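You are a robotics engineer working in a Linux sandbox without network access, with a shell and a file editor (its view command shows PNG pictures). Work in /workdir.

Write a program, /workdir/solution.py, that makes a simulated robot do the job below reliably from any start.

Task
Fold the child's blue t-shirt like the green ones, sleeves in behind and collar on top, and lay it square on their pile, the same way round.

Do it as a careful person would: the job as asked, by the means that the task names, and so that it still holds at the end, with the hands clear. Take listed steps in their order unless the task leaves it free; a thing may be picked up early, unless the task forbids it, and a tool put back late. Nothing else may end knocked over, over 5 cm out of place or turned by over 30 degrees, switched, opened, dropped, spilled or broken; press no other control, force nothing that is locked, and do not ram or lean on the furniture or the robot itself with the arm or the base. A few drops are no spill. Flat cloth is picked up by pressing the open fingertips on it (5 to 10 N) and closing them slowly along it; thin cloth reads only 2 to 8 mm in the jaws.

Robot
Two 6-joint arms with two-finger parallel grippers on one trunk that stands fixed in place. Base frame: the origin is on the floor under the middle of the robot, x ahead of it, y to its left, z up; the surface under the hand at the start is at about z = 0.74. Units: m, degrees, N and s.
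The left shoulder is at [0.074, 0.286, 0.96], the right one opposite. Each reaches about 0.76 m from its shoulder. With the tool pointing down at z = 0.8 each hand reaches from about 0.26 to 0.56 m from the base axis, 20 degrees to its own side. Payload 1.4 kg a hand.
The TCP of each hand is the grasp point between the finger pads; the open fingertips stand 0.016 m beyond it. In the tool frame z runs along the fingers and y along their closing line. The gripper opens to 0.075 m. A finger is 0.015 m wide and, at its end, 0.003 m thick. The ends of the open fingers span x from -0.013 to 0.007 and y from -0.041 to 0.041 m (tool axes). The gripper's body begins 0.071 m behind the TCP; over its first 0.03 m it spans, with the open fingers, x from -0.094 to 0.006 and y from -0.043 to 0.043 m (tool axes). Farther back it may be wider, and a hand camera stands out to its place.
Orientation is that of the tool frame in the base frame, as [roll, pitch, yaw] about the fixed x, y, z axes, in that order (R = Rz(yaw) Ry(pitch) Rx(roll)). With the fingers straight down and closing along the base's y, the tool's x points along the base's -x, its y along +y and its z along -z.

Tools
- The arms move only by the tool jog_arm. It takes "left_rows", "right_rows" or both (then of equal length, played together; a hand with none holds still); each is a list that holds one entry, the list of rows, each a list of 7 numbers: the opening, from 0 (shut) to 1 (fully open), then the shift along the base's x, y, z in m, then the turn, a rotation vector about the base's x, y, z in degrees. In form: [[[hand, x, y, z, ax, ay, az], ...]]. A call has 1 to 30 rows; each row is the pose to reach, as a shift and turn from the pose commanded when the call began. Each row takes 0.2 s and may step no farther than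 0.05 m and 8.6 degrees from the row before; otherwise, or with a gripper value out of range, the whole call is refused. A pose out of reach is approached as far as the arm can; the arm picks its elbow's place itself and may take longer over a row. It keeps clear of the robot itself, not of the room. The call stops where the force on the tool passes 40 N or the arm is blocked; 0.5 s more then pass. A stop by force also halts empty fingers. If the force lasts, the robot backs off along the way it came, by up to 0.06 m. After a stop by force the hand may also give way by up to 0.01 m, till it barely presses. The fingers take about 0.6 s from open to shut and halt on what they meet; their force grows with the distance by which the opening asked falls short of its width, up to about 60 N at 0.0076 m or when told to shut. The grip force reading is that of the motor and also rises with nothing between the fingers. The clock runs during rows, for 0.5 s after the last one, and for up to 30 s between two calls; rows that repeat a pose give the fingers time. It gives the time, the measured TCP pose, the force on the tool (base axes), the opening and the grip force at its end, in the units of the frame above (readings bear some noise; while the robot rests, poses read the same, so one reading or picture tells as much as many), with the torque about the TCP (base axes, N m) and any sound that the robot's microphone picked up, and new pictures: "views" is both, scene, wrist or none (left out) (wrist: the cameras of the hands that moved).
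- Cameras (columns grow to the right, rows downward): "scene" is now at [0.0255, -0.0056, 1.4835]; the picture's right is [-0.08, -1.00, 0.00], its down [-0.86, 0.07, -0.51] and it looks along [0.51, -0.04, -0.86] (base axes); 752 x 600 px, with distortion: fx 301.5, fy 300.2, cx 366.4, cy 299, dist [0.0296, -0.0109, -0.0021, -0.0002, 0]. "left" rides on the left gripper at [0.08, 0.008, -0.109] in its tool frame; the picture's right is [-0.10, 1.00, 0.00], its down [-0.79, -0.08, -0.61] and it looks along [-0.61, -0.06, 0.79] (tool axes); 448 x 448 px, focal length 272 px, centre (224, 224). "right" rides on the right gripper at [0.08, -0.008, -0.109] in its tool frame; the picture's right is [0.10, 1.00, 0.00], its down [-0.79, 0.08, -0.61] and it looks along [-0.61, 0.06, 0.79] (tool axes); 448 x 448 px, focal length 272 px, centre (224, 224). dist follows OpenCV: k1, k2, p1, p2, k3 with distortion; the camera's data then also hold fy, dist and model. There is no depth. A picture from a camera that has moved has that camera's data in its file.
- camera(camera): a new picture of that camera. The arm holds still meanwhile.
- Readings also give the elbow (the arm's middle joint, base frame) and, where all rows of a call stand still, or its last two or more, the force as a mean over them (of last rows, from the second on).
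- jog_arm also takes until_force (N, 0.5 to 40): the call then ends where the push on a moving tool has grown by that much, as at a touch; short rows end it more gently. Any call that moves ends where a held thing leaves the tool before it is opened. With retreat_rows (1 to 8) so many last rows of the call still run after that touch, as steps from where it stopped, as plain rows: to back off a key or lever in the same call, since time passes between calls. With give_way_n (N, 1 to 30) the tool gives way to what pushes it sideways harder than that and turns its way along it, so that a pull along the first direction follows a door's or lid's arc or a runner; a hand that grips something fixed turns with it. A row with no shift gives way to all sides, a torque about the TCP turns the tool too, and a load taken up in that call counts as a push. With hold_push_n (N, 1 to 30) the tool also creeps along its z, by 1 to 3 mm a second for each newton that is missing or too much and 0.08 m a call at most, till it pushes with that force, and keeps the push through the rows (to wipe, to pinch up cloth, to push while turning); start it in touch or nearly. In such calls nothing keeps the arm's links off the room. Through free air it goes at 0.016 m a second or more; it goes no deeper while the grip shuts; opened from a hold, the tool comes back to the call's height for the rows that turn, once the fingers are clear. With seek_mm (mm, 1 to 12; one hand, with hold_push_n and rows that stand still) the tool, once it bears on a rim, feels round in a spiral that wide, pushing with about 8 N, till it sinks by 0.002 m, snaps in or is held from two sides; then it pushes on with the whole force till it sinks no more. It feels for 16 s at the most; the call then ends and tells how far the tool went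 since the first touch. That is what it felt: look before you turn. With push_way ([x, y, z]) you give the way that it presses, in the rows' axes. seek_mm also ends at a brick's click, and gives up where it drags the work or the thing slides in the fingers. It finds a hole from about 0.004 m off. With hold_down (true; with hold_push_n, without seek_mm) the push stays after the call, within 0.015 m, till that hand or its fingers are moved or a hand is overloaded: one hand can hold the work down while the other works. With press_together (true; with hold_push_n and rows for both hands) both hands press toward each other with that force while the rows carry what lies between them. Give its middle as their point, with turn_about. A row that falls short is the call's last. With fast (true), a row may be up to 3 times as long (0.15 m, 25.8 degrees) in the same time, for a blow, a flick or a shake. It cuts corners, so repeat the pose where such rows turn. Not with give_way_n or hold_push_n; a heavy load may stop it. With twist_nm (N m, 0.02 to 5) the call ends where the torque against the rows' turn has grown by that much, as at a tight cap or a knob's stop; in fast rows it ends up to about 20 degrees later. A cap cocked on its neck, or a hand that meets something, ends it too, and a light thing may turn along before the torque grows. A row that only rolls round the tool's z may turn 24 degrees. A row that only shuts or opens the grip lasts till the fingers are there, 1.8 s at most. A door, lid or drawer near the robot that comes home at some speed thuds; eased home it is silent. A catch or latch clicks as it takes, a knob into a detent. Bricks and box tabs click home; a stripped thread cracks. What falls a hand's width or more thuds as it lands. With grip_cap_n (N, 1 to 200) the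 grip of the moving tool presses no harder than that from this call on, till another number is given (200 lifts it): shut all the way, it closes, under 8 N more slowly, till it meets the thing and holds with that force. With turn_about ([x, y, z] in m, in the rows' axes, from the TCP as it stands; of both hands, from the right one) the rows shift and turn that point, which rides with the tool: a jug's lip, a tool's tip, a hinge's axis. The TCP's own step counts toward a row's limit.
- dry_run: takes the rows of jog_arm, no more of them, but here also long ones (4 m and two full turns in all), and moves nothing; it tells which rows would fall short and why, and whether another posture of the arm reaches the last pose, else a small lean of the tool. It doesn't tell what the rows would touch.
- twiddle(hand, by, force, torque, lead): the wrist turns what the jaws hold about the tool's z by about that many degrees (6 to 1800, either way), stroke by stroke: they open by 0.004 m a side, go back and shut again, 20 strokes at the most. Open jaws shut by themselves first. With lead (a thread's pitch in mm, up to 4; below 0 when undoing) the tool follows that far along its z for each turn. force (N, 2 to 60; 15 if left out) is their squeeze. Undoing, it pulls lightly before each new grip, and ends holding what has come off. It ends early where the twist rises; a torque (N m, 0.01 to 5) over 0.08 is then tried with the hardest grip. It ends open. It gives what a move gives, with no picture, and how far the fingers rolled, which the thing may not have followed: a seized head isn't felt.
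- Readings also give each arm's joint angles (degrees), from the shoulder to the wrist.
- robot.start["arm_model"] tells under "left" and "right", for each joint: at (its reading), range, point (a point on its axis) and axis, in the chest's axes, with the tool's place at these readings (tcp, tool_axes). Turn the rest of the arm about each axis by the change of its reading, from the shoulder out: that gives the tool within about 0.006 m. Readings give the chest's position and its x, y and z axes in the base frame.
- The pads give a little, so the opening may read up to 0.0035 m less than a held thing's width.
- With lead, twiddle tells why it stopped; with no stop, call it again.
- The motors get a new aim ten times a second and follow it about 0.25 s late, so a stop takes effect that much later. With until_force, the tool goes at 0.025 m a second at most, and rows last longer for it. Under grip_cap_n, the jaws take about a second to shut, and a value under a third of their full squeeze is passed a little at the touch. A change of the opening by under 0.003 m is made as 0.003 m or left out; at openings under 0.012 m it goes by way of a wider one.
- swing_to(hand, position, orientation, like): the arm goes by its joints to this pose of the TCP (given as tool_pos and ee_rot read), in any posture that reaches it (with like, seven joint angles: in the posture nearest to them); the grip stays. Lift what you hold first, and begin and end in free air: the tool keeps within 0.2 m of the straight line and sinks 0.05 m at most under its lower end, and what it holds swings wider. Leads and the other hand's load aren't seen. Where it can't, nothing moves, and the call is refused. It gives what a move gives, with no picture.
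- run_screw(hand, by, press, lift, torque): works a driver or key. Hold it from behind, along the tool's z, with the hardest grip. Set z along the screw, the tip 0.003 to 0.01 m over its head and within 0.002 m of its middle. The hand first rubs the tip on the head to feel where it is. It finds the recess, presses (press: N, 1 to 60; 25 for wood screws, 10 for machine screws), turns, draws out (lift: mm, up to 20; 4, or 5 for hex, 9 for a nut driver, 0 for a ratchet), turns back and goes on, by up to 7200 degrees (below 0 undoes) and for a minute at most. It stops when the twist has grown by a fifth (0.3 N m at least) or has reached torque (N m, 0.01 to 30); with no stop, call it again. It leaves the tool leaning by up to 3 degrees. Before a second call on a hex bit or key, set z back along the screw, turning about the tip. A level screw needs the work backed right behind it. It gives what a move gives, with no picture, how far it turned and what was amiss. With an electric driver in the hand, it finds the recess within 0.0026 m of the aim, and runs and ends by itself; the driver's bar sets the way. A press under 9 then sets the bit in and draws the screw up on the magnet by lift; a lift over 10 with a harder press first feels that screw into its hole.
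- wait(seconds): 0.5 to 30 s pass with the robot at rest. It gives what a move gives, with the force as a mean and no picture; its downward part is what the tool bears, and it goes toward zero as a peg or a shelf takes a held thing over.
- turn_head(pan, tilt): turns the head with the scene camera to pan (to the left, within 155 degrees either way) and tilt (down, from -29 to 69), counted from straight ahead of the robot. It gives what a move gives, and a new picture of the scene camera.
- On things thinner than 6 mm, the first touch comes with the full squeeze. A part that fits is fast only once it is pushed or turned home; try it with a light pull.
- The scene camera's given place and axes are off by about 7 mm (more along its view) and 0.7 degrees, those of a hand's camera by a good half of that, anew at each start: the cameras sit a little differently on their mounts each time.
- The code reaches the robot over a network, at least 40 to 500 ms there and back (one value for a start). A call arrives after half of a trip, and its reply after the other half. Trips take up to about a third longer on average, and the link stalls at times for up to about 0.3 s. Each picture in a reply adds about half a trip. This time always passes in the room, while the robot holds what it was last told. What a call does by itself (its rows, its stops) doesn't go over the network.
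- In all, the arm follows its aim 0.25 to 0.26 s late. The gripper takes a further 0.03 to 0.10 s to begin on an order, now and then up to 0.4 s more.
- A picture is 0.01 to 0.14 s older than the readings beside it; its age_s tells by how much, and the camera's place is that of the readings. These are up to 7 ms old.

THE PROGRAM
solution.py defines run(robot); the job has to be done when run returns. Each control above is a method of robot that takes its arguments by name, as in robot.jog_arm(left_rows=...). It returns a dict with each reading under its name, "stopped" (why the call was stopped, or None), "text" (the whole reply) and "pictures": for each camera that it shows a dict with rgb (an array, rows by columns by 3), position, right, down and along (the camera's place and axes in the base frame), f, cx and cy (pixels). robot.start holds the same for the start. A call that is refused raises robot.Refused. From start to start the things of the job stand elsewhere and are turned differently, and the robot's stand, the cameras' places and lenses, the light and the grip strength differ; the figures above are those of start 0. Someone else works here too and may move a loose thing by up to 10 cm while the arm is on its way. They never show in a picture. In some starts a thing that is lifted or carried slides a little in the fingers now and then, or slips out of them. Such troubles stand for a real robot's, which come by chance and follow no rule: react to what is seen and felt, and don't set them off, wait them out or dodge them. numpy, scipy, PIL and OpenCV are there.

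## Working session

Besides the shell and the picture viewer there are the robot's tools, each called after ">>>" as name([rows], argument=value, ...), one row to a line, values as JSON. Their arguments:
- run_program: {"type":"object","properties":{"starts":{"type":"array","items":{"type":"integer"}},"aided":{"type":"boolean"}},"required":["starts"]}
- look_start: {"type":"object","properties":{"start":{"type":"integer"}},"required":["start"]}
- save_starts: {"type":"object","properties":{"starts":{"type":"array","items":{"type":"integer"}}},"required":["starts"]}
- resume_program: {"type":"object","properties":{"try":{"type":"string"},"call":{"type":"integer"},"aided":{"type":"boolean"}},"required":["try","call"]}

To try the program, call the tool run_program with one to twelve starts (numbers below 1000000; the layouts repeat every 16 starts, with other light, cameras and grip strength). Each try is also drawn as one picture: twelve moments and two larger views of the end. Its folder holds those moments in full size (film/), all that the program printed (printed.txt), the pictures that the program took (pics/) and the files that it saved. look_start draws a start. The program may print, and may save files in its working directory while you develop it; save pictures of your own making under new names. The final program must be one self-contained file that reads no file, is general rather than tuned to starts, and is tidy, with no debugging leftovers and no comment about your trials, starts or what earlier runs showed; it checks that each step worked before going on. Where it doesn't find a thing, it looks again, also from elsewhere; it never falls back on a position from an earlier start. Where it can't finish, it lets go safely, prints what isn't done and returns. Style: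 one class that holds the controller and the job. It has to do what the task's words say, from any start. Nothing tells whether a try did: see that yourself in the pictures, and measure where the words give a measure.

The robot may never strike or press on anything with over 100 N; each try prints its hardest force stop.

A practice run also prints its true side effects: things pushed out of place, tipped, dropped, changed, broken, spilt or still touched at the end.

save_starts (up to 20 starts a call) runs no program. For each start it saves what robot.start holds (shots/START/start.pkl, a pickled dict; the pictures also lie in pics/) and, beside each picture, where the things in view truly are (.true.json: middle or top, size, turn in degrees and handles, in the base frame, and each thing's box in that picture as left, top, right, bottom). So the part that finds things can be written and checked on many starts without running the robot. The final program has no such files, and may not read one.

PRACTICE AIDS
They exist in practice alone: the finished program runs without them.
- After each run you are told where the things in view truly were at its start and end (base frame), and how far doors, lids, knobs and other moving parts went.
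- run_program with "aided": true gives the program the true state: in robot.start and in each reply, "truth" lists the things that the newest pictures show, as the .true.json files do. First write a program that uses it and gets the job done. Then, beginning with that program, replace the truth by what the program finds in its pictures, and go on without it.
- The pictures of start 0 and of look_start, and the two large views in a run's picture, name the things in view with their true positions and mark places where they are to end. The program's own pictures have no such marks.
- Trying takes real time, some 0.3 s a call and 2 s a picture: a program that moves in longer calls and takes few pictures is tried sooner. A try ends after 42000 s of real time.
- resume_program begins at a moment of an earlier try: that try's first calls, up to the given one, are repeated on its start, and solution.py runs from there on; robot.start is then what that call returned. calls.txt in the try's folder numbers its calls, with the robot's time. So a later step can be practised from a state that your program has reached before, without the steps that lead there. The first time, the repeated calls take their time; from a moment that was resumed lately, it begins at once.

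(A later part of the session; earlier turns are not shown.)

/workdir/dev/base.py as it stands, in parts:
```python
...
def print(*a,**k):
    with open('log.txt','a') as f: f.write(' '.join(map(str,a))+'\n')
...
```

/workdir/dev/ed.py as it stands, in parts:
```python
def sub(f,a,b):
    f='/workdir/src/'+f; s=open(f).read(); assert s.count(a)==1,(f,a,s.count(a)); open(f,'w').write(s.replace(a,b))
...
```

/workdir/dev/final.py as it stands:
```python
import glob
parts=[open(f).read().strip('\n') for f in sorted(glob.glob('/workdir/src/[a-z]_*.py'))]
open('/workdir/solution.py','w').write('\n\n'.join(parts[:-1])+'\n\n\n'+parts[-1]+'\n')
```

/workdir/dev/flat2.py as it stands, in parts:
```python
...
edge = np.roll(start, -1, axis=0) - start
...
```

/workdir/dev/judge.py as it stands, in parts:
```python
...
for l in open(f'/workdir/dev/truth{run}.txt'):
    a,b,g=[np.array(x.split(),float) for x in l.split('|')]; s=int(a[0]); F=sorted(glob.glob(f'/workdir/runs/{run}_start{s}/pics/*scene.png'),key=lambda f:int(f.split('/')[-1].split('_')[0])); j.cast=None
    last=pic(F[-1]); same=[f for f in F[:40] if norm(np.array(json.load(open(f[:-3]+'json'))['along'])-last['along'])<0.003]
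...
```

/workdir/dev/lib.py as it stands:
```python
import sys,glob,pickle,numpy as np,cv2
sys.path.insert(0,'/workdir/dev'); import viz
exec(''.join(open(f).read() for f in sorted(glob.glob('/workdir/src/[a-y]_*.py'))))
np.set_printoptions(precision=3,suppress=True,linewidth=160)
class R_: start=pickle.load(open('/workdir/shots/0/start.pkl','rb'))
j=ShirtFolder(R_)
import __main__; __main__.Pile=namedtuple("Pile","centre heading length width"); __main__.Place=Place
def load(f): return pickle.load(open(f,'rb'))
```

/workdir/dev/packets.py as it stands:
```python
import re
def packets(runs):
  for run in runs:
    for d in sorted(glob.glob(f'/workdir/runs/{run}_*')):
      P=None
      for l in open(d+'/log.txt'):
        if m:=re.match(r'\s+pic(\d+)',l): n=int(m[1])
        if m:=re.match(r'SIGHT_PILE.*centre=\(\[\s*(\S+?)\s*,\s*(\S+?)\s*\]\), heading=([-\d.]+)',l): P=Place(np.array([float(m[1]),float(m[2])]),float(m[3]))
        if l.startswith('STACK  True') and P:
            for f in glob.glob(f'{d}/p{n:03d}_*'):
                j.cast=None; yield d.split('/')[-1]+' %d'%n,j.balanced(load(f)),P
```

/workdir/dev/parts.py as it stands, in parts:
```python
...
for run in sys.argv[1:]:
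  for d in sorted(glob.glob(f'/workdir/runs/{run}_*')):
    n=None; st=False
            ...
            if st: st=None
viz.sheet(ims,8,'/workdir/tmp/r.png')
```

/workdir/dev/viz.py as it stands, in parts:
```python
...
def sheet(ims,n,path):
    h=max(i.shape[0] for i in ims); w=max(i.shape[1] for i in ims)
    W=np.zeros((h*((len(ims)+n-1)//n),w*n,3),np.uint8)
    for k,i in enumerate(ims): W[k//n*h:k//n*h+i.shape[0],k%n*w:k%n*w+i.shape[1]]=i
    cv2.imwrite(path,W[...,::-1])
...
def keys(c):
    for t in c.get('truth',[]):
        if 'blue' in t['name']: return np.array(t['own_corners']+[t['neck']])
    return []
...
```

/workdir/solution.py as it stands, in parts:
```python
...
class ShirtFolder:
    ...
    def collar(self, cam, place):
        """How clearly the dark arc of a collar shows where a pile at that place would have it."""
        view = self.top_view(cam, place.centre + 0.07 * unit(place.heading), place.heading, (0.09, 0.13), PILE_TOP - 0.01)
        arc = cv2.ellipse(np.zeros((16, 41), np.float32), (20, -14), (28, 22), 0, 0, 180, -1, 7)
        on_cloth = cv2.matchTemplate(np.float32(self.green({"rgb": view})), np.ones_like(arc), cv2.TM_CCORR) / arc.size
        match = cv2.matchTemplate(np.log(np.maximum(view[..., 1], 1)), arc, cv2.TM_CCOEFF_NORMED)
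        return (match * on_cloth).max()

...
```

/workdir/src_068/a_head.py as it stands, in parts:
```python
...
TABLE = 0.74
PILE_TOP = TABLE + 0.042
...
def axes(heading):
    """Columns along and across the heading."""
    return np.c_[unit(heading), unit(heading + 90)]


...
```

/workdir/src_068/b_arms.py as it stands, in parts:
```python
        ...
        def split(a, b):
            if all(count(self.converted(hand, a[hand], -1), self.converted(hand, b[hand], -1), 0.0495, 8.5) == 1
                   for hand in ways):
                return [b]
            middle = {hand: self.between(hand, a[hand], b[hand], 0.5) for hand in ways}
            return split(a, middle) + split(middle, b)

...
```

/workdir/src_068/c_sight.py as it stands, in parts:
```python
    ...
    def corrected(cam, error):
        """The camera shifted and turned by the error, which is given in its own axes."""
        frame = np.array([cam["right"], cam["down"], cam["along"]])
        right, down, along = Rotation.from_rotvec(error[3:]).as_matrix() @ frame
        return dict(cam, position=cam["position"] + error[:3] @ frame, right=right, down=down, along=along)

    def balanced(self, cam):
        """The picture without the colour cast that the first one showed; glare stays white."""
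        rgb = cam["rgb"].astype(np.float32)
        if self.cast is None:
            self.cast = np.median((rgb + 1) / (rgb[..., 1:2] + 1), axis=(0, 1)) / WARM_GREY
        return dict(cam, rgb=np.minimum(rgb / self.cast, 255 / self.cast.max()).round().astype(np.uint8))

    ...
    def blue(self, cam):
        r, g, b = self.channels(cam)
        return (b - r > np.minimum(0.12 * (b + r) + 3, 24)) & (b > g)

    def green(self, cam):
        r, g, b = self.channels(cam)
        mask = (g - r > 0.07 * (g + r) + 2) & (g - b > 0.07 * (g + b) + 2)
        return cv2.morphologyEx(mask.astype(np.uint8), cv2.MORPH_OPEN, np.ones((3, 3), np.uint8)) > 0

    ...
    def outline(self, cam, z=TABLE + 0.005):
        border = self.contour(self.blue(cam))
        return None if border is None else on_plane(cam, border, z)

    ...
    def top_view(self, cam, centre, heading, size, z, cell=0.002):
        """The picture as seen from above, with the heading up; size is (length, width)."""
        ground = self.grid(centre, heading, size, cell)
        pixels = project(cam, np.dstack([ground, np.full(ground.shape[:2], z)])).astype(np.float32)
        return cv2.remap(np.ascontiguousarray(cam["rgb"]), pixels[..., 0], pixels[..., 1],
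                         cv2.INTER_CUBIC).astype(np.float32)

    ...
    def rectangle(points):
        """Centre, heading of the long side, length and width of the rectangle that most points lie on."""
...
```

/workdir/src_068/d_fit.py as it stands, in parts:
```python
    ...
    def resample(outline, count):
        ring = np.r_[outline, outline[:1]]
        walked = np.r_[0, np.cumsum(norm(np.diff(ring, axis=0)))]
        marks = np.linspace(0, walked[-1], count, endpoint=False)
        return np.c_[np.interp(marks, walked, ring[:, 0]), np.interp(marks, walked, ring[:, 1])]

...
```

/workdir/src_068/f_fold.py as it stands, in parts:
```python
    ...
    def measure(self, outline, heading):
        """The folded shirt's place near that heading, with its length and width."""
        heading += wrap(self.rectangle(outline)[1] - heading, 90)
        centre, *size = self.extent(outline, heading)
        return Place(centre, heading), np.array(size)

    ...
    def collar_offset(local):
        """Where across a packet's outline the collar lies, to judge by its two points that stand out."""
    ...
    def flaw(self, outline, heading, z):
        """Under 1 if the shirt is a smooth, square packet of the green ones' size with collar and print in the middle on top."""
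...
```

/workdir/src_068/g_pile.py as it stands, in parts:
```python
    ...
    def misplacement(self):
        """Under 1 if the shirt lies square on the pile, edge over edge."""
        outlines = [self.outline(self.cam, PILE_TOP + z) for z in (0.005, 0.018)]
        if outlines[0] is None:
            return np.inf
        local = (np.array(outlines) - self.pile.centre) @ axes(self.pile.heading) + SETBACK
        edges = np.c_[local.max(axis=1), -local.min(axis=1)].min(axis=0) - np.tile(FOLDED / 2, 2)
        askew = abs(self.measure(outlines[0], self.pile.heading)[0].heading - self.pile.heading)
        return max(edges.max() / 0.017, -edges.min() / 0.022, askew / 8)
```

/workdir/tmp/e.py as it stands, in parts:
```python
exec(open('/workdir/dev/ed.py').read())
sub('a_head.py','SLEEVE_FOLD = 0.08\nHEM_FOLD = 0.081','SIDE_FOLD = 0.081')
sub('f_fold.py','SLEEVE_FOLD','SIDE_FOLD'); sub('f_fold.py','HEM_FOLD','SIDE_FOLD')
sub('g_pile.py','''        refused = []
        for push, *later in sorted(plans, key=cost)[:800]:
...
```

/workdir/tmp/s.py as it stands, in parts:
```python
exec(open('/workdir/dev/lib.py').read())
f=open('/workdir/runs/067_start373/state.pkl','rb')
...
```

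```bash
cd /workdir; cat > dev/stages.py <<'E'
"""stages.py RUN [starts]: strip, packet and stacked views of the last attempt of unaided tries"""
import sys,glob,json; exec(open('/workdir/dev/lib.py').read()); ims=[]
def pic(f):
    c=viz.load(f); return j.balanced({k:(np.array(v) if k in('position','right','down','along') else v) for k,v in c.items()})
run=sys.argv[1]
for d in sorted(glob.glob(f'/workdir/runs/{run}_*')):
    if len(sys.argv)>2 and d.split('start')[1] not in sys.argv[2:]: continue
    F=sorted(glob.glob(d+'/pics/*scene.png'),key=lambda f:int(f.split('/')[-1].split('_')[0])); j.cast=None; pic(F[1])
    P=[]
    for f in F[-45:]:
        c=pic(f); dark=(c['rgb'].max(axis=2)<75)[100:310,200:560].sum(); P.append((f,c,dark))
    base=min(p[2] for p in P); P=[p for p in P if p[2]<base+2500]; out={}
    for f,c,_ in P:
        O=j.outline(c)
        if O is None: continue
        ctr,h,L,W=j.rectangle(O); g=j.green(c); near=(cv2.dilate(np.uint8(j.blue(c)),np.ones((5,5)))>0)&g
        if L>0.38 and W>0.26 and cv2.contourArea(np.float32(O))>0.125: out={'flat':(f,c,TABLE+0.005,0.55)}
        elif L>0.38 and W<0.22: out['strip']=(f,c,TABLE+0.008,0.55); out.pop('packet',0); out.pop('on',0)
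        elif L<0.3 and near.sum()<20: out.setdefault('packet',(f,c,TABLE+0.018,0.33))
        elif L<0.3: out.setdefault('on',(f,c,PILE_TOP+0.012,0.33))
    for k in('flat','strip','packet','on'):
        if k not in out: ims.append(np.zeros((300,300,3),np.uint8)); continue
        f,c,z,S=out[k]; O=j.outline(c,z); ctr=(O.min(0)+O.max(0))/2; j.cam=c; hd=-78*np.clip(ctr[1],-0.35,0.27) if abs(ctr[1])>0.1 else 0
        im=np.ascontiguousarray(j.top_view(c,ctr,0,(S,S),z,S/299.5).clip(0,255).astype(np.uint8)); t=d[-4:]+' '+f.split('/')[-1][:3]
        if k in('packet','on'): t+=' %.2f '%j.flaw(O,hd,TABLE if k=='packet' else PILE_TOP)+'%d x %d'%tuple(j.measure(O,hd)[1]*1000)
        cv2.putText(im,t,(3,12),0,.5,(255,0,0),1); ims.append(im)
viz.sheet(ims,4,'/workdir/tmp/r.png')
E
python dev/stages.py 068 1021 1022 1023 1025 1029
```

```text
(no output)
```

View /workdir/tmp/r.png

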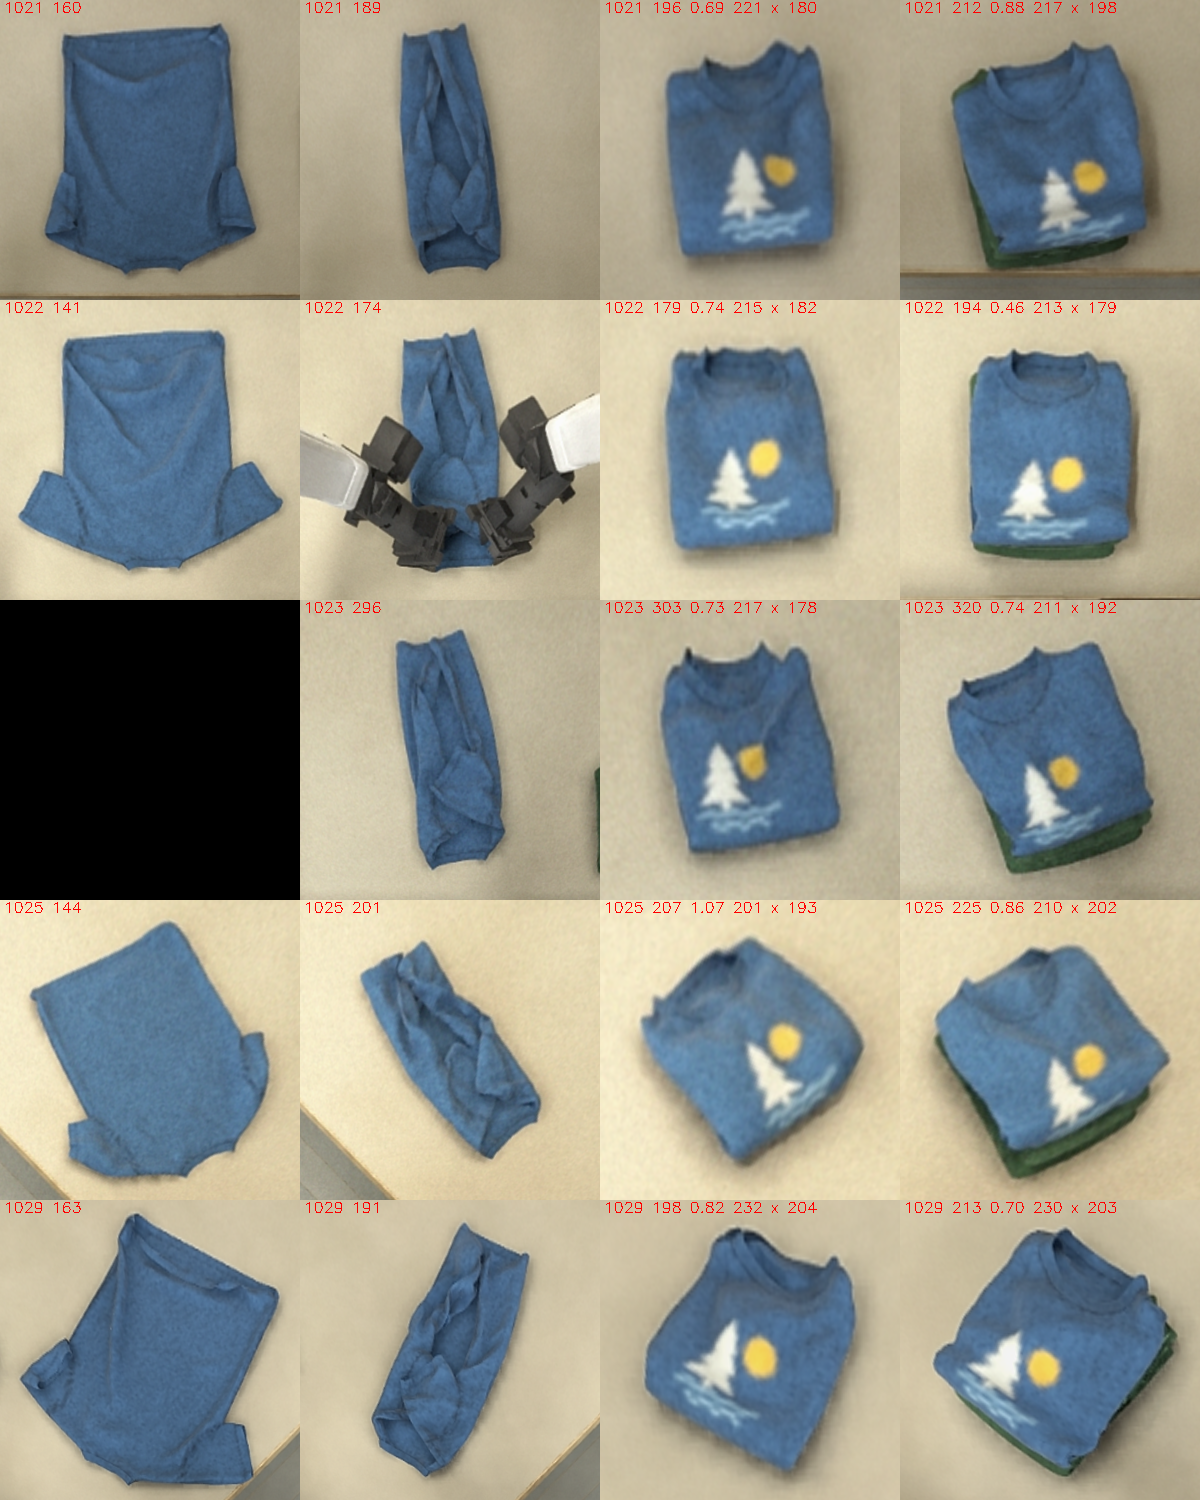

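```bash
cd /workdir; cat tmp/g2.py; python dev/stages.py 068 1020 1024 1026 1027 1028 1030 1031; python - <<'E'
from PIL import Image
im=Image.open('/workdir/tmp/r.png'); im=im.resize((im.width*3//4,im.height*3//4)); im.save('/workdir/tmp/r.png')
E
```

```text
import sys; exec(open('/workdir/dev/lib.py').read()); exec(open('/workdir/dev/packets.py').read())
def marks(mask,c,P,zf,zb,zs):
    B=j.contour(mask); L=lambda z:(j.resample(on_plane(c,B,z),800)-P.centre)@axes(P.heading)
    f,b,s=L(zf),L(zb),L(zs); o=j.collar_offset(f)
    tips=np.mean([f[np.abs(f[:,1]-o-k*0.048)<0.015,0].max() for k in(1,-1)]); dip=f[np.abs(f[:,1]-o)<0.01,0].max()
    back=b[np.abs(b[:,1])<0.05,0].min(); W=[np.ptp(s[np.abs(s[:,0]-x)<0.01,1]) for x in(0.06,0,-0.07)]
    return np.r_[tips,dip,back,W,np.ptp(s[:,1])]*1000
for run in sys.argv[1:]:
  R=[];Gs=[]
  for name,c,P in packets([run]):
    if abs(P.centre[1])>0.12: continue
    d,n=name.split(); F=[f for f in sorted(glob.glob(f'/workdir/runs/{d}/p*_stack.pkl')) if int(f.split('/')[-1][1:4])<int(n)]; g=j.balanced(load(F[-1]))
    G=j.channels(g)[1]; m=j.green(g); m=m&(G>0.72*np.median(G[m])); m=cv2.morphologyEx(m.astype(np.uint8),cv2.MORPH_CLOSE,np.ones((5,5),np.uint8))>0
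    a=marks(j.green(g),g,P,0.776,0.776,0.772); a[2]=marks(m,g,P,0.776,0.774,0.772)[2]
    b=marks(j.blue(c),c,P,0.787,0.795,0.795); K=viz.keys(c); k=(K[:,:2]-P.centre)@axes(P.heading)*1000
    print(name,'green',np.round(a),'blue',np.round(b),'neck',np.round(k[4]),'hem',np.round(k[:2,0])); R.append(np.r_[b,k[4,0]]); Gs.append(a)
  print(run,'mean',np.round(np.median(Gs,0)),np.round(np.mean(R,0)),np.round(np.std(R,0)))
```

View /workdir/tmp/r.png

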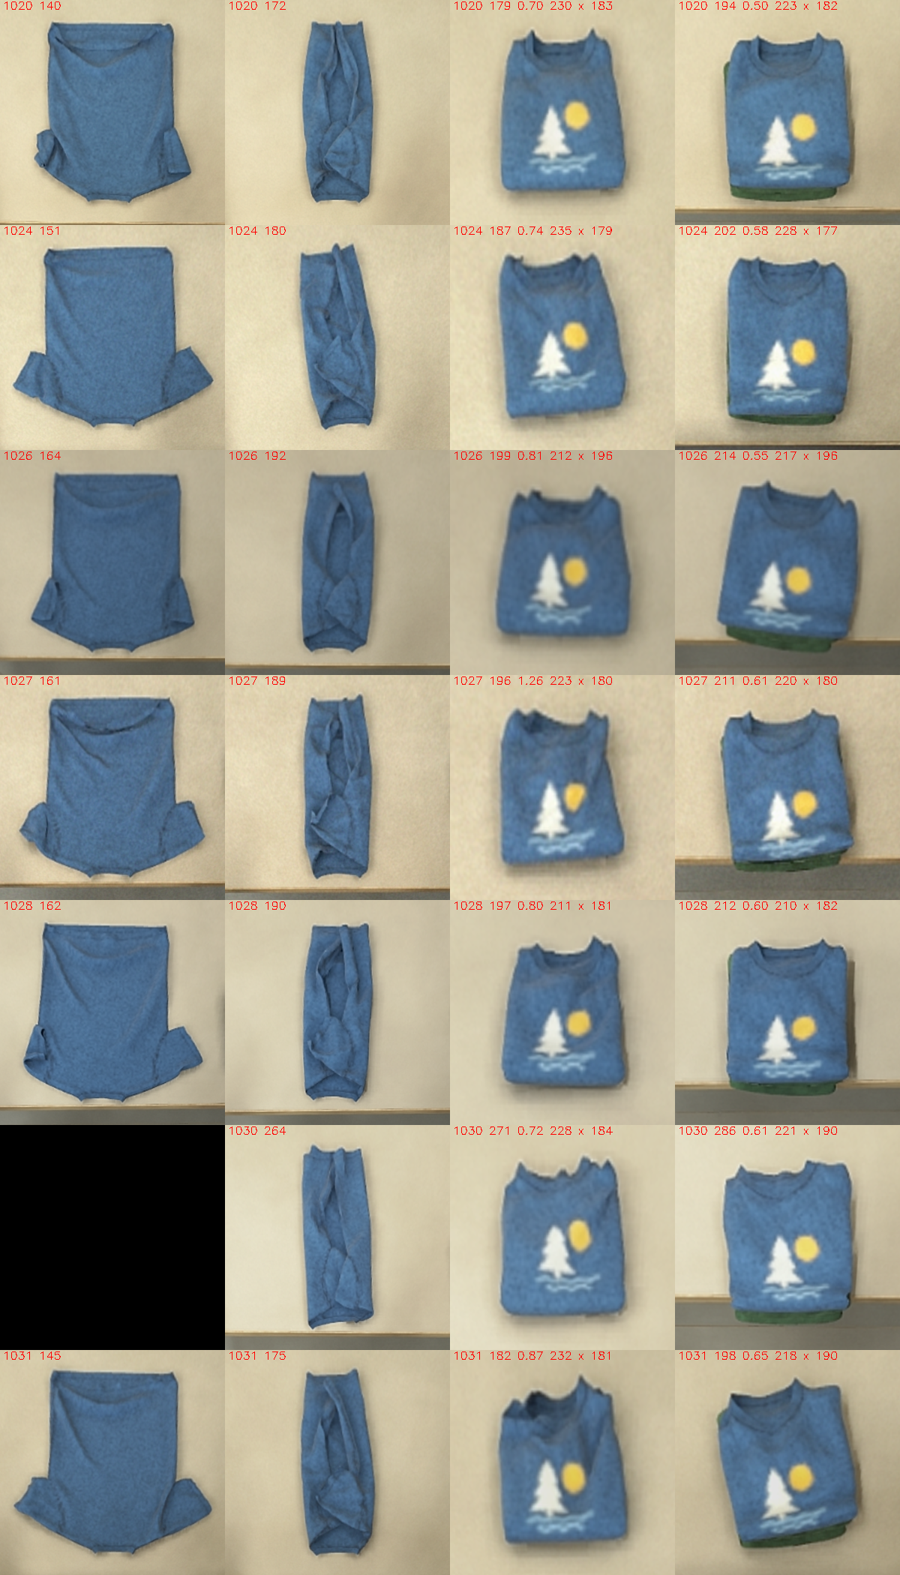

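```bash
cd /workdir; cat dev/packets.py; cat > tmp/c2.py <<'E'
import sys; exec(open('/workdir/dev/lib.py').read()); exec(open('/workdir/dev/packets.py').read())
R=[]
for name,c,P in packets(sys.argv[1:]):
    O=j.outline(c,PILE_TOP+0.005); loc=(j.resample(O,600)-P.centre)@axes(P.heading); K=viz.keys(c); k=(K[:,:2]-P.centre)@axes(P.heading)*1000
    R.append([j.collar_offset(loc)*1000,k[4,1]]); print(name,np.round(R[-1]))
R=np.array(R); print(np.std(R,0),np.std(R[:,0]-R[:,1]),np.mean(R,0))
E
python tmp/c2.py 063 064 065 067
```

```text
import re
def packets(runs):
  for run in runs:
    for d in sorted(glob.glob(f'/workdir/runs/{run}_*')):
      P=None
      for l in open(d+'/log.txt'):
        if m:=re.match(r'\s+pic(\d+)',l): n=int(m[1])
        if m:=re.match(r'SIGHT_PILE.*centre=\(\[\s*(\S+?)\s*,\s*(\S+?)\s*\]\), heading=([-\d.]+)',l): P=Place(np.array([float(m[1]),float(m[2])]),float(m[3]))
        if l.startswith('STACK  True') and P:
            for f in glob.glob(f'{d}/p{n:03d}_*'):
                j.cast=None; yield d.split('/')[-1]+' %d'%n,j.balanced(load(f)),P
065_start306 67 [36. 34.]
065_start306 116 [17. 15.]
065_start311 76 [10.  8.]
065_start323 66 [0. 4.]
065_start324 63 [-20. -22.]
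065_start326 56 [ -8. -16.]
065_start328 71 [26. 27.]
065_start328 114 [4. 5.]
065_start332 54 [ -7. -11.]
065_start333 58 [-10. -16.]
065_start337 74 [-24. -24.]
065_start341 79 [-38. -29.]
065_start341 117 [11.  5.]
065_start357 78 [ 8. -2.]
067_start364 87 [-3. -9.]
067_start365 78 [ 6. -2.]
067_start366 61 [-15.  -2.]
067_start367 67 [ 9. 20.]
067_start368 67 [21. 18.]
067_start369 100 [6. 6.]
067_start370 61 [7. 8.]
067_start372 76 [-20. -30.]
067_start372 115 [8. 1.]
067_start373 87 [-2. -1.]
067_start375 69 [-22. -16.]
067_start377 54 [-4.  1.]
067_start389 76 [ -6. -12.]
[16.184 16.045] 6.105886252751994 [-0.37  -1.445]
```

```bash
cd /workdir; python - <<'E'
exec(open('dev/ed.py').read())
sub('g_pile.py','"""Under 1 if the shirt lies square on the pile, edge over edge."""','"""Under 1 if the shirt lies square on the pile, edge over edge and collar over collar."""')
sub('g_pile.py','''        return max(edges.max() / 0.017, -edges.min() / 0.022, askew / 8)''','''        collar = abs(self.collar_offset(self.resample(local[0], 600)))
        return max(edges.max() / 0.017, -edges.min() / 0.022, askew / 8, collar / 0.021)''')
E
python dev/final.py; cp solution.py solution_069.py; cp -r src src_069; cat > tmp/c3.py <<'E'
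import sys; exec(open('/workdir/dev/lib.py').read()); exec(open('/workdir/dev/packets.py').read())
for name,c,P in packets(sys.argv[1:]):
    j.cam=c; j.pile=P; print(name,round(j.misplacement(),2),end='; ')
E
python tmp/c3.py 067
```

```text
067_start364 87 0.78; 067_start365 78 0.34; 067_start366 61 0.71; 067_start367 67 0.48; 067_start368 67 1.0; 067_start369 100 0.72; 067_start370 61 0.42; 067_start372 76 1.26; 067_start372 115 0.39; 067_start373 87 0.42; 067_start375 69 1.05; 067_start377 54 0.59; 067_start389 76 1.19; 
```

>>> run_program(starts=[1032,1033,1034,1035,1036,1037,1038,1039,1040,1041,1042,1045])

```text
start 1032: the program ran to its end; ended at 1129 s after 489 calls; force stops 0; side effects: none; picture: runs/069_start1032/film.png
truly, at the start (base frame, m): blue t-shirt middle [0.513, -0.131, 0.766], its own corners (two of the hem, then the upper outer ends) [[0.531, -0.136, 0.741], [0.491, -0.083, 0.741], [0.465, -0.049, 0.745], [0.588, -0.196, 0.741]], the middle of its top edge [0.499, -0.017, 0.741], 24% lying open; folded green t-shirt middle [0.503, -0.494, 0.771], turned -92.0 degrees; folded green t-shirt middle [0.501, -0.493, 0.75], turned -94.0 degrees
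truly, at the end (base frame, m): blue t-shirt middle [0.469, -0.494, 0.797], its own corners (two of the hem, then the upper outer ends) [[0.535, -0.523, 0.786], [0.525, -0.518, 0.8], [0.442, -0.551, 0.791], [0.498, -0.544, 0.81]], the middle of its top edge [0.583, -0.537, 0.783], 27% lying open; folded green t-shirt middle [0.483, -0.491, 0.771], turned -107.0 degrees; folded green t-shirt middle [0.483, -0.493, 0.75], turned -107.0 degrees

start 1033: the program ran to its end; ended at 836 s after 320 calls; force stops 0; side effects: guest pile was pushed out of place; picture: runs/069_start1033/film.png
truly, at the start (base frame, m): blue t-shirt middle [0.454, -0.022, 0.766], its own corners (two of the hem, then the upper outer ends) [[0.472, -0.027, 0.741], [0.432, 0.027, 0.741], [0.407, 0.06, 0.745], [0.527, -0.089, 0.741]], the middle of its top edge [0.442, 0.092, 0.741], 24% lying open; folded green t-shirt middle [0.462, -0.37, 0.771], turned -86.0 degrees; folded green t-shirt middle [0.462, -0.365, 0.75], turned -89.0 degrees
truly, at the end (base frame, m): blue t-shirt middle [0.458, -0.373, 0.795], its own corners (two of the hem, then the upper outer ends) [[0.523, -0.389, 0.788], [0.559, -0.376, 0.793], [0.461, -0.378, 0.79], [0.502, -0.405, 0.807]], the middle of its top edge [0.574, -0.331, 0.783], 28% lying open; folded green t-shirt middle [0.465, -0.361, 0.771], turned -80.0 degrees; folded green t-shirt middle [0.453, -0.307, 0.75], turned -77.0 degrees

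start 1034: the program ran to its end; ended at 1091 s after 407 calls; force stops 0; side effects: none; picture: runs/069_start1034/film.png
truly, at the start (base frame, m): blue t-shirt middle [0.413, -0.151, 0.766], its own corners (two of the hem, then the upper outer ends) [[0.43, -0.157, 0.741], [0.395, -0.1, 0.741], [0.373, -0.065, 0.745], [0.48, -0.223, 0.741]], the middle of its top edge [0.41, -0.036, 0.741], 24% lying open; folded green t-shirt middle [0.451, -0.463, 0.771], turned -85.0 degrees; folded green t-shirt middle [0.451, -0.457, 0.75], turned -87.0 degrees
truly, at the end (base frame, m): blue t-shirt middle [0.434, -0.456, 0.796], its own corners (two of the hem, then the upper outer ends) [[0.513, -0.469, 0.788], [0.5, -0.414, 0.796], [0.455, -0.45, 0.795], [0.466, -0.497, 0.802]], the middle of its top edge [0.545, -0.425, 0.786], 26% lying open; folded green t-shirt middle [0.448, -0.452, 0.771], turned -79.0 degrees; folded green t-shirt middle [0.448, -0.444, 0.75], turned -80.0 degrees

start 1035: the program ran to its end; ended at 763 s after 328 calls; force stops 0; side effects: none; picture: runs/069_start1035/film.png
truly, at the start (base frame, m): blue t-shirt middle [0.527, -0.16, 0.766], its own corners (two of the hem, then the upper outer ends) [[0.546, -0.164, 0.741], [0.504, -0.112, 0.741], [0.478, -0.079, 0.745], [0.603, -0.224, 0.741]], the middle of its top edge [0.511, -0.046, 0.741], 24% lying open; folded green t-shirt middle [0.421, -0.469, 0.771], turned -88.0 degrees; folded green t-shirt middle [0.419, -0.465, 0.75], turned -90.0 degrees
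truly, at the end (base frame, m): blue t-shirt middle [0.414, -0.47, 0.798], its own corners (two of the hem, then the upper outer ends) [[0.488, -0.466, 0.789], [0.489, -0.476, 0.802], [0.442, -0.485, 0.796], [0.423, -0.462, 0.791]], the middle of its top edge [0.536, -0.447, 0.783], 26% lying open; folded green t-shirt middle [0.438, -0.465, 0.771], turned -86.0 degrees; folded green t-shirt middle [0.442, -0.46, 0.75], turned -89.0 degrees

start 1036: the program ran to its end; ended at 530 s after 260 calls; force stops 0; side effects: none; picture: runs/069_start1036/film.png
truly, at the start (base frame, m): blue t-shirt middle [0.433, -0.046, 0.766], its own corners (two of the hem, then the upper outer ends) [[0.452, -0.049, 0.741], [0.407, 0.0, 0.741], [0.378, 0.031, 0.745], [0.513, -0.105, 0.741]], the middle of its top edge [0.409, 0.066, 0.741], 24% lying open; folded green t-shirt middle [0.536, -0.441, 0.771], turned -117.0 degrees; folded green t-shirt middle [0.534, -0.432, 0.75], turned -120.0 degrees
truly, at the end (base frame, m): blue t-shirt middle [0.504, -0.426, 0.796], its own corners (two of the hem, then the upper outer ends) [[0.547, -0.498, 0.788], [0.56, -0.468, 0.797], [0.538, -0.424, 0.791], [0.482, -0.452, 0.815]], the middle of its top edge [0.608, -0.486, 0.789], 27% lying open; folded green t-shirt middle [0.52, -0.433, 0.771], turned -131.0 degrees; folded green t-shirt middle [0.519, -0.431, 0.75], turned -131.0 degrees

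start 1037: the program ran to its end; ended at 579 s after 255 calls; force stops 0; side effects: none; picture: runs/069_start1037/film.png
truly, at the start (base frame, m): blue t-shirt middle [0.435, 0.222, 0.766], its own corners (two of the hem, then the upper outer ends) [[0.451, 0.21, 0.741], [0.434, 0.275, 0.741], [0.423, 0.316, 0.745], [0.478, 0.132, 0.741]], the middle of its top edge [0.467, 0.332, 0.741], 24% lying open; folded green t-shirt middle [0.538, -0.224, 0.771], turned -66.0 degrees; folded green t-shirt middle [0.536, -0.222, 0.75], turned -69.0 degrees
truly, at the end (base frame, m): blue t-shirt middle [0.505, -0.246, 0.798], its own corners (two of the hem, then the upper outer ends) [[0.579, -0.246, 0.787], [0.607, -0.261, 0.793], [0.501, -0.24, 0.792], [0.53, -0.271, 0.812]], the middle of its top edge [0.622, -0.205, 0.783], 26% lying open

start 1038: the program ran to its end; ended at 509 s after 217 calls; force stops 0; side effects: none; picture: runs/069_start1038/film.png
truly, at the start (base frame, m): blue t-shirt middle [0.441, -0.004, 0.766], its own corners (two of the hem, then the upper outer ends) [[0.458, -0.014, 0.741], [0.434, 0.049, 0.741], [0.419, 0.088, 0.745], [0.494, -0.088, 0.741]], the middle of its top edge [0.461, 0.109, 0.741], 24% lying open; folded green t-shirt middle [0.424, -0.464, 0.771], turned -77.0 degrees; folded green t-shirt middle [0.423, -0.455, 0.75], turned -80.0 degrees
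truly, at the end (base frame, m): blue t-shirt middle [0.418, -0.463, 0.797], its own corners (two of the hem, then the upper outer ends) [[0.499, -0.449, 0.788], [0.502, -0.459, 0.795], [0.438, -0.493, 0.796], [0.452, -0.496, 0.806]], the middle of its top edge [0.531, -0.42, 0.783], 27% lying open; folded green t-shirt middle [0.439, -0.461, 0.771], turned -77.0 degrees; folded green t-shirt middle [0.438, -0.446, 0.75], turned -77.0 degrees

start 1039: the program ran to its end; ended at 440 s after 194 calls; force stops 0; side effects: none; picture: runs/069_start1039/film.png
truly, at the start (base frame, m): blue t-shirt middle [0.456, -0.132, 0.766], its own corners (two of the hem, then the upper outer ends) [[0.472, -0.143, 0.741], [0.45, -0.079, 0.741], [0.437, -0.039, 0.745], [0.505, -0.218, 0.741]], the middle of its top edge [0.48, -0.02, 0.741], 24% lying open; folded green t-shirt middle [0.498, -0.471, 0.771], turned -72.0 degrees; folded green t-shirt middle [0.496, -0.465, 0.75], turned -74.0 degrees
truly, at the end (base frame, m): blue t-shirt middle [0.456, -0.479, 0.796], its own corners (two of the hem, then the upper outer ends) [[0.514, -0.447, 0.786], [0.523, -0.462, 0.799], [0.463, -0.447, 0.799], [0.496, -0.525, 0.795]], the middle of its top edge [0.58, -0.442, 0.783], 27% lying open; folded green t-shirt middle [0.477, -0.471, 0.771], turned -72.0 degrees; folded green t-shirt middle [0.476, -0.464, 0.75], turned -74.0 degrees

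start 1040: the program ran to its end; ended at 453 s after 207 calls; force stops 0; side effects: none; picture: runs/069_start1040/film.png
truly, at the start (base frame, m): blue t-shirt middle [0.461, -0.023, 0.766], its own corners (two of the hem, then the upper outer ends) [[0.478, -0.031, 0.741], [0.449, 0.029, 0.741], [0.431, 0.067, 0.745], [0.52, -0.102, 0.741]], the middle of its top edge [0.471, 0.092, 0.741], 24% lying open; folded green t-shirt middle [0.497, -0.509, 0.771], turned -76.0 degrees; folded green t-shirt middle [0.496, -0.5, 0.75], turned -78.0 degrees
truly, at the end (base frame, m): blue t-shirt middle [0.486, -0.51, 0.796], its own corners (two of the hem, then the upper outer ends) [[0.565, -0.491, 0.793], [0.556, -0.488, 0.801], [0.485, -0.484, 0.8], [0.52, -0.561, 0.796]], the middle of its top edge [0.591, -0.45, 0.783], 27% lying open; folded green t-shirt middle [0.499, -0.504, 0.771], turned -70.0 degrees; folded green t-shirt middle [0.496, -0.5, 0.75], turned -73.0 degrees

start 1041: the program ran to its end; ended at 765 s after 303 calls; force stops 0; side effects: none; picture: runs/069_start1041/film.png
truly, at the start (base frame, m): blue t-shirt middle [0.412, -0.279, 0.766], its own corners (two of the hem, then the upper outer ends) [[0.421, -0.296, 0.741], [0.435, -0.23, 0.741], [0.443, -0.189, 0.745], [0.412, -0.378, 0.741]], the middle of its top edge [0.49, -0.194, 0.741], 24% lying open; folded green t-shirt middle [0.137, -0.625, 0.771], turned -134.0 degrees; folded green t-shirt middle [0.138, -0.622, 0.75], turned -137.0 degrees
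truly, at the end (base frame, m): blue t-shirt middle [0.132, -0.625, 0.796], its own corners (two of the hem, then the upper outer ends) [[0.156, -0.702, 0.787], [0.106, -0.687, 0.796], [0.157, -0.635, 0.792], [0.113, -0.641, 0.806]], the middle of its top edge [0.217, -0.719, 0.794], 28% lying open; folded green t-shirt middle [0.138, -0.631, 0.771], turned -140.0 degrees; folded green t-shirt middle [0.139, -0.637, 0.75], turned -143.0 degrees

start 1042: the program ran to its end; ended at 510 s after 219 calls; force stops 0; side effects: none; picture: runs/069_start1042/film.png
truly, at the start (base frame, m): blue t-shirt middle [0.554, -0.13, 0.766], its own corners (two of the hem, then the upper outer ends) [[0.568, -0.143, 0.741], [0.559, -0.077, 0.741], [0.553, -0.035, 0.745], [0.586, -0.224, 0.741]], the middle of its top edge [0.599, -0.024, 0.741], 24% lying open; folded green t-shirt middle [0.497, -0.482, 0.771], turned -81.0 degrees; folded green t-shirt middle [0.497, -0.474, 0.75], turned -84.0 degrees
truly, at the end (base frame, m): blue t-shirt middle [0.482, -0.486, 0.796], its own corners (two of the hem, then the upper outer ends) [[0.544, -0.461, 0.789], [0.563, -0.465, 0.789], [0.493, -0.471, 0.807], [0.47, -0.494, 0.804]], the middle of its top edge [0.594, -0.43, 0.783], 29% lying open; folded green t-shirt middle [0.499, -0.483, 0.771], turned -68.0 degrees; folded green t-shirt middle [0.497, -0.479, 0.75], turned -70.0 degrees

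start 1045: the program ran to its end; ended at 1697 s after 691 calls; force stops 0; side effects: guest pile was pushed out of place; guest tee is still touched; picture: runs/069_start1045/film.png
truly, at the start (base frame, m): blue t-shirt middle [0.461, 0.237, 0.766], its own corners (two of the hem, then the upper outer ends) [[0.477, 0.247, 0.741], [0.411, 0.257, 0.741], [0.369, 0.263, 0.745], [0.56, 0.242, 0.741]], the middle of its top edge [0.372, 0.31, 0.741], 24% lying open
truly, at the end (base frame, m): blue t-shirt middle [0.264, 0.148, 0.798], its own corners (two of the hem, then the upper outer ends) [[0.345, 0.173, 0.789], [0.326, 0.198, 0.803], [0.253, 0.136, 0.796], [0.289, 0.129, 0.819]], the middle of its top edge [0.351, 0.228, 0.783], 25% lying open; folded green t-shirt middle [0.271, 0.166, 0.771], turned -53.0 degrees
Not done: the pile is not back in its place
```

```bash
cd /workdir; cat > dev/truth069.txt <<'E'
1032 .503 -.494 -92 | .469 -.494 .583 -.537 | .483 -.491 -107
1033 .462 -.37 -86 | .458 -.373 .574 -.331 | .465 -.361 -80
1034 .451 -.463 -85 | .434 -.456 .545 -.425 | .448 -.452 -79
1035 .421 -.469 -88 | .414 -.47 .536 -.447 | .438 -.465 -86
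1036 .536 -.441 -117 | .504 -.426 .608 -.486 | .52 -.433 -131
1037 .538 -.224 -66 | .505 -.246 .622 -.205 |
1038 .424 -.464 -77 | .418 -.463 .531 -.42 | .439 -.461 -77
1039 .498 -.471 -72 | .456 -.479 .58 -.442 | .477 -.471 -72
1040 .497 -.509 -76 | .486 -.51 .591 -.45 | .499 -.504 -70
1041 .137 -.625 -134 | .132 -.625 .217 -.719 | .138 -.631 -140
1042 .497 -.482 -81 | .482 -.486 .594 -.43 | .499 -.483 -68
1045 .667 -.056 -16 | .264 .148 .351 .228 | .271 .166 -53
E
python dev/judge.py 069; tail -60 runs/069_start1045/calls.txt | grep -v dry_run | cut -c1-250
```

```text
1032 cam [-8. 23.] edges F L B R [ 0. -6. -1.  7.] size [-1.  1.] askew -1 true mid [-13.  -7.] neck [109. -15.] flaw 0.54 home 20 -15
1033 cam [13. -7.] edges F L B R [ 3.  5. -5. 15.] size [-2. 19.] askew 7 true mid [ -9. -11.] neck [113.  11.] flaw 0.59 home 9 6
1034 cam [7. 2.] edges F L B R [-11.   1.  -2.  -1.] size [-13.  -0.] askew 2 true mid [-15.  -1.] neck [100.   8.] flaw 0.52 home 11 6
1035 cam [ -0. -11.] edges F L B R [-13.  -6.   7.   7.] size [-7.  1.] askew 2 true mid [-24.  -3.] neck [99. 11.] flaw 0.54 home 17 2
1036 cam [6. 7.] edges F L B R [-7.  3. -4.  6.] size [-11.   9.] askew -1 true mid [-17.  -5.] neck [101.  18.] flaw 0.91 home 18 -14
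1037 cam [-8.  1.] edges F L B R [-17.   3.   9. -11.] size [-7. -8.] askew -1 true mid [-26.   6.] neck [98. -1.] flaw 0.62 home 19 -2
1038 cam [-1.  4.] edges F L B R [-10.  12.   7.   6.] size [-3. 19.] askew 4 true mid [-21.   3.] neck [99. 19.] flaw 0.71 home 15 0
1039 cam [-14. -11.] edges F L B R [-6. -8.  8. -3.] size [  1. -11.] askew -2 true mid [-22.  -1.] neck [107.  -4.] flaw 0.71 home 21 0
1040 cam [-1. 10.] edges F L B R [ 2.  3. -2.  4.] size [1. 6.] askew 0 true mid [-14.  -1.] neck [105.  19.] flaw 0.91 home 5 6
1041 cam [4. 3.] edges F L B R [ 17.   4. -10.   7.] size [ 7. 11.] askew -3 true mid [-8. -1.] neck [118.   4.] flaw 0.92 home 6 -6
1042 cam [-21.  -2.] edges F L B R [1. 8. 2. 9.] size [ 3. 16.] askew 0 true mid [-17.   4.] neck [108.  14.] flaw 0.81 home 2 13
1045 cam [-2. 11.] edges F L B R [ -6.  -5. -10.   6.] size [-16.   1.] askew -1 true mid [-16. -10.] neck [101.   1.] flaw 0.70 home 454 -37
632 1511.3 s jog_arm
633 1511.4 s camera
634 1518.0 s jog_arm
635 1520.1 s jog_arm
636 1523.5 s jog_arm
637 1523.5 s camera
638 1523.7 s camera
639 1528.5 s jog_arm
640 1528.6 s camera
641 1532.0 s jog_arm
642 1536.7 s jog_arm
643 1543.1 s jog_arm
644 1548.1 s jog_arm
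645 1548.2 s camera
646 1548.3 s camera
647 1548.4 s camera
652 1556.9 s jog_arm
653 1557.0 s camera
654 1561.7 s jog_arm
655 1564.0 s jog_arm
656 1566.3 s jog_arm
657 1568.6 s jog_arm
658 1570.9 s jog_arm
659 1573.2 s jog_arm
660 1575.5 s jog_arm
661 1577.2 s jog_arm
662 1580.0 s jog_arm
663 1580.1 s camera
665 1590.9 s jog_arm
666 1590.9 s camera
667 1595.7 s jog_arm
668 1597.2 s jog_arm
669 1598.8 s jog_arm
670 1600.4 s jog_arm
671 1601.9 s jog_arm
672 1603.5 s jog_arm
673 1605.1 s jog_arm
674 1606.8 s jog_arm
675 1611.4 s jog_arm
676 1611.5 s camera
677 1617.9 s camera
678 1624.5 s camera
679 1630.5 s camera
680 1636.7 s camera
681 1642.6 s camera
682 1648.7 s camera
683 1649.0 s camera
684 1655.0 s camera
685 1660.9 s camera
686 1667.2 s camera
687 1673.2 s camera
688 1679.1 s camera
689 1685.2 s camera
690 1691.5 s camera
691 1697.4 s camera
```

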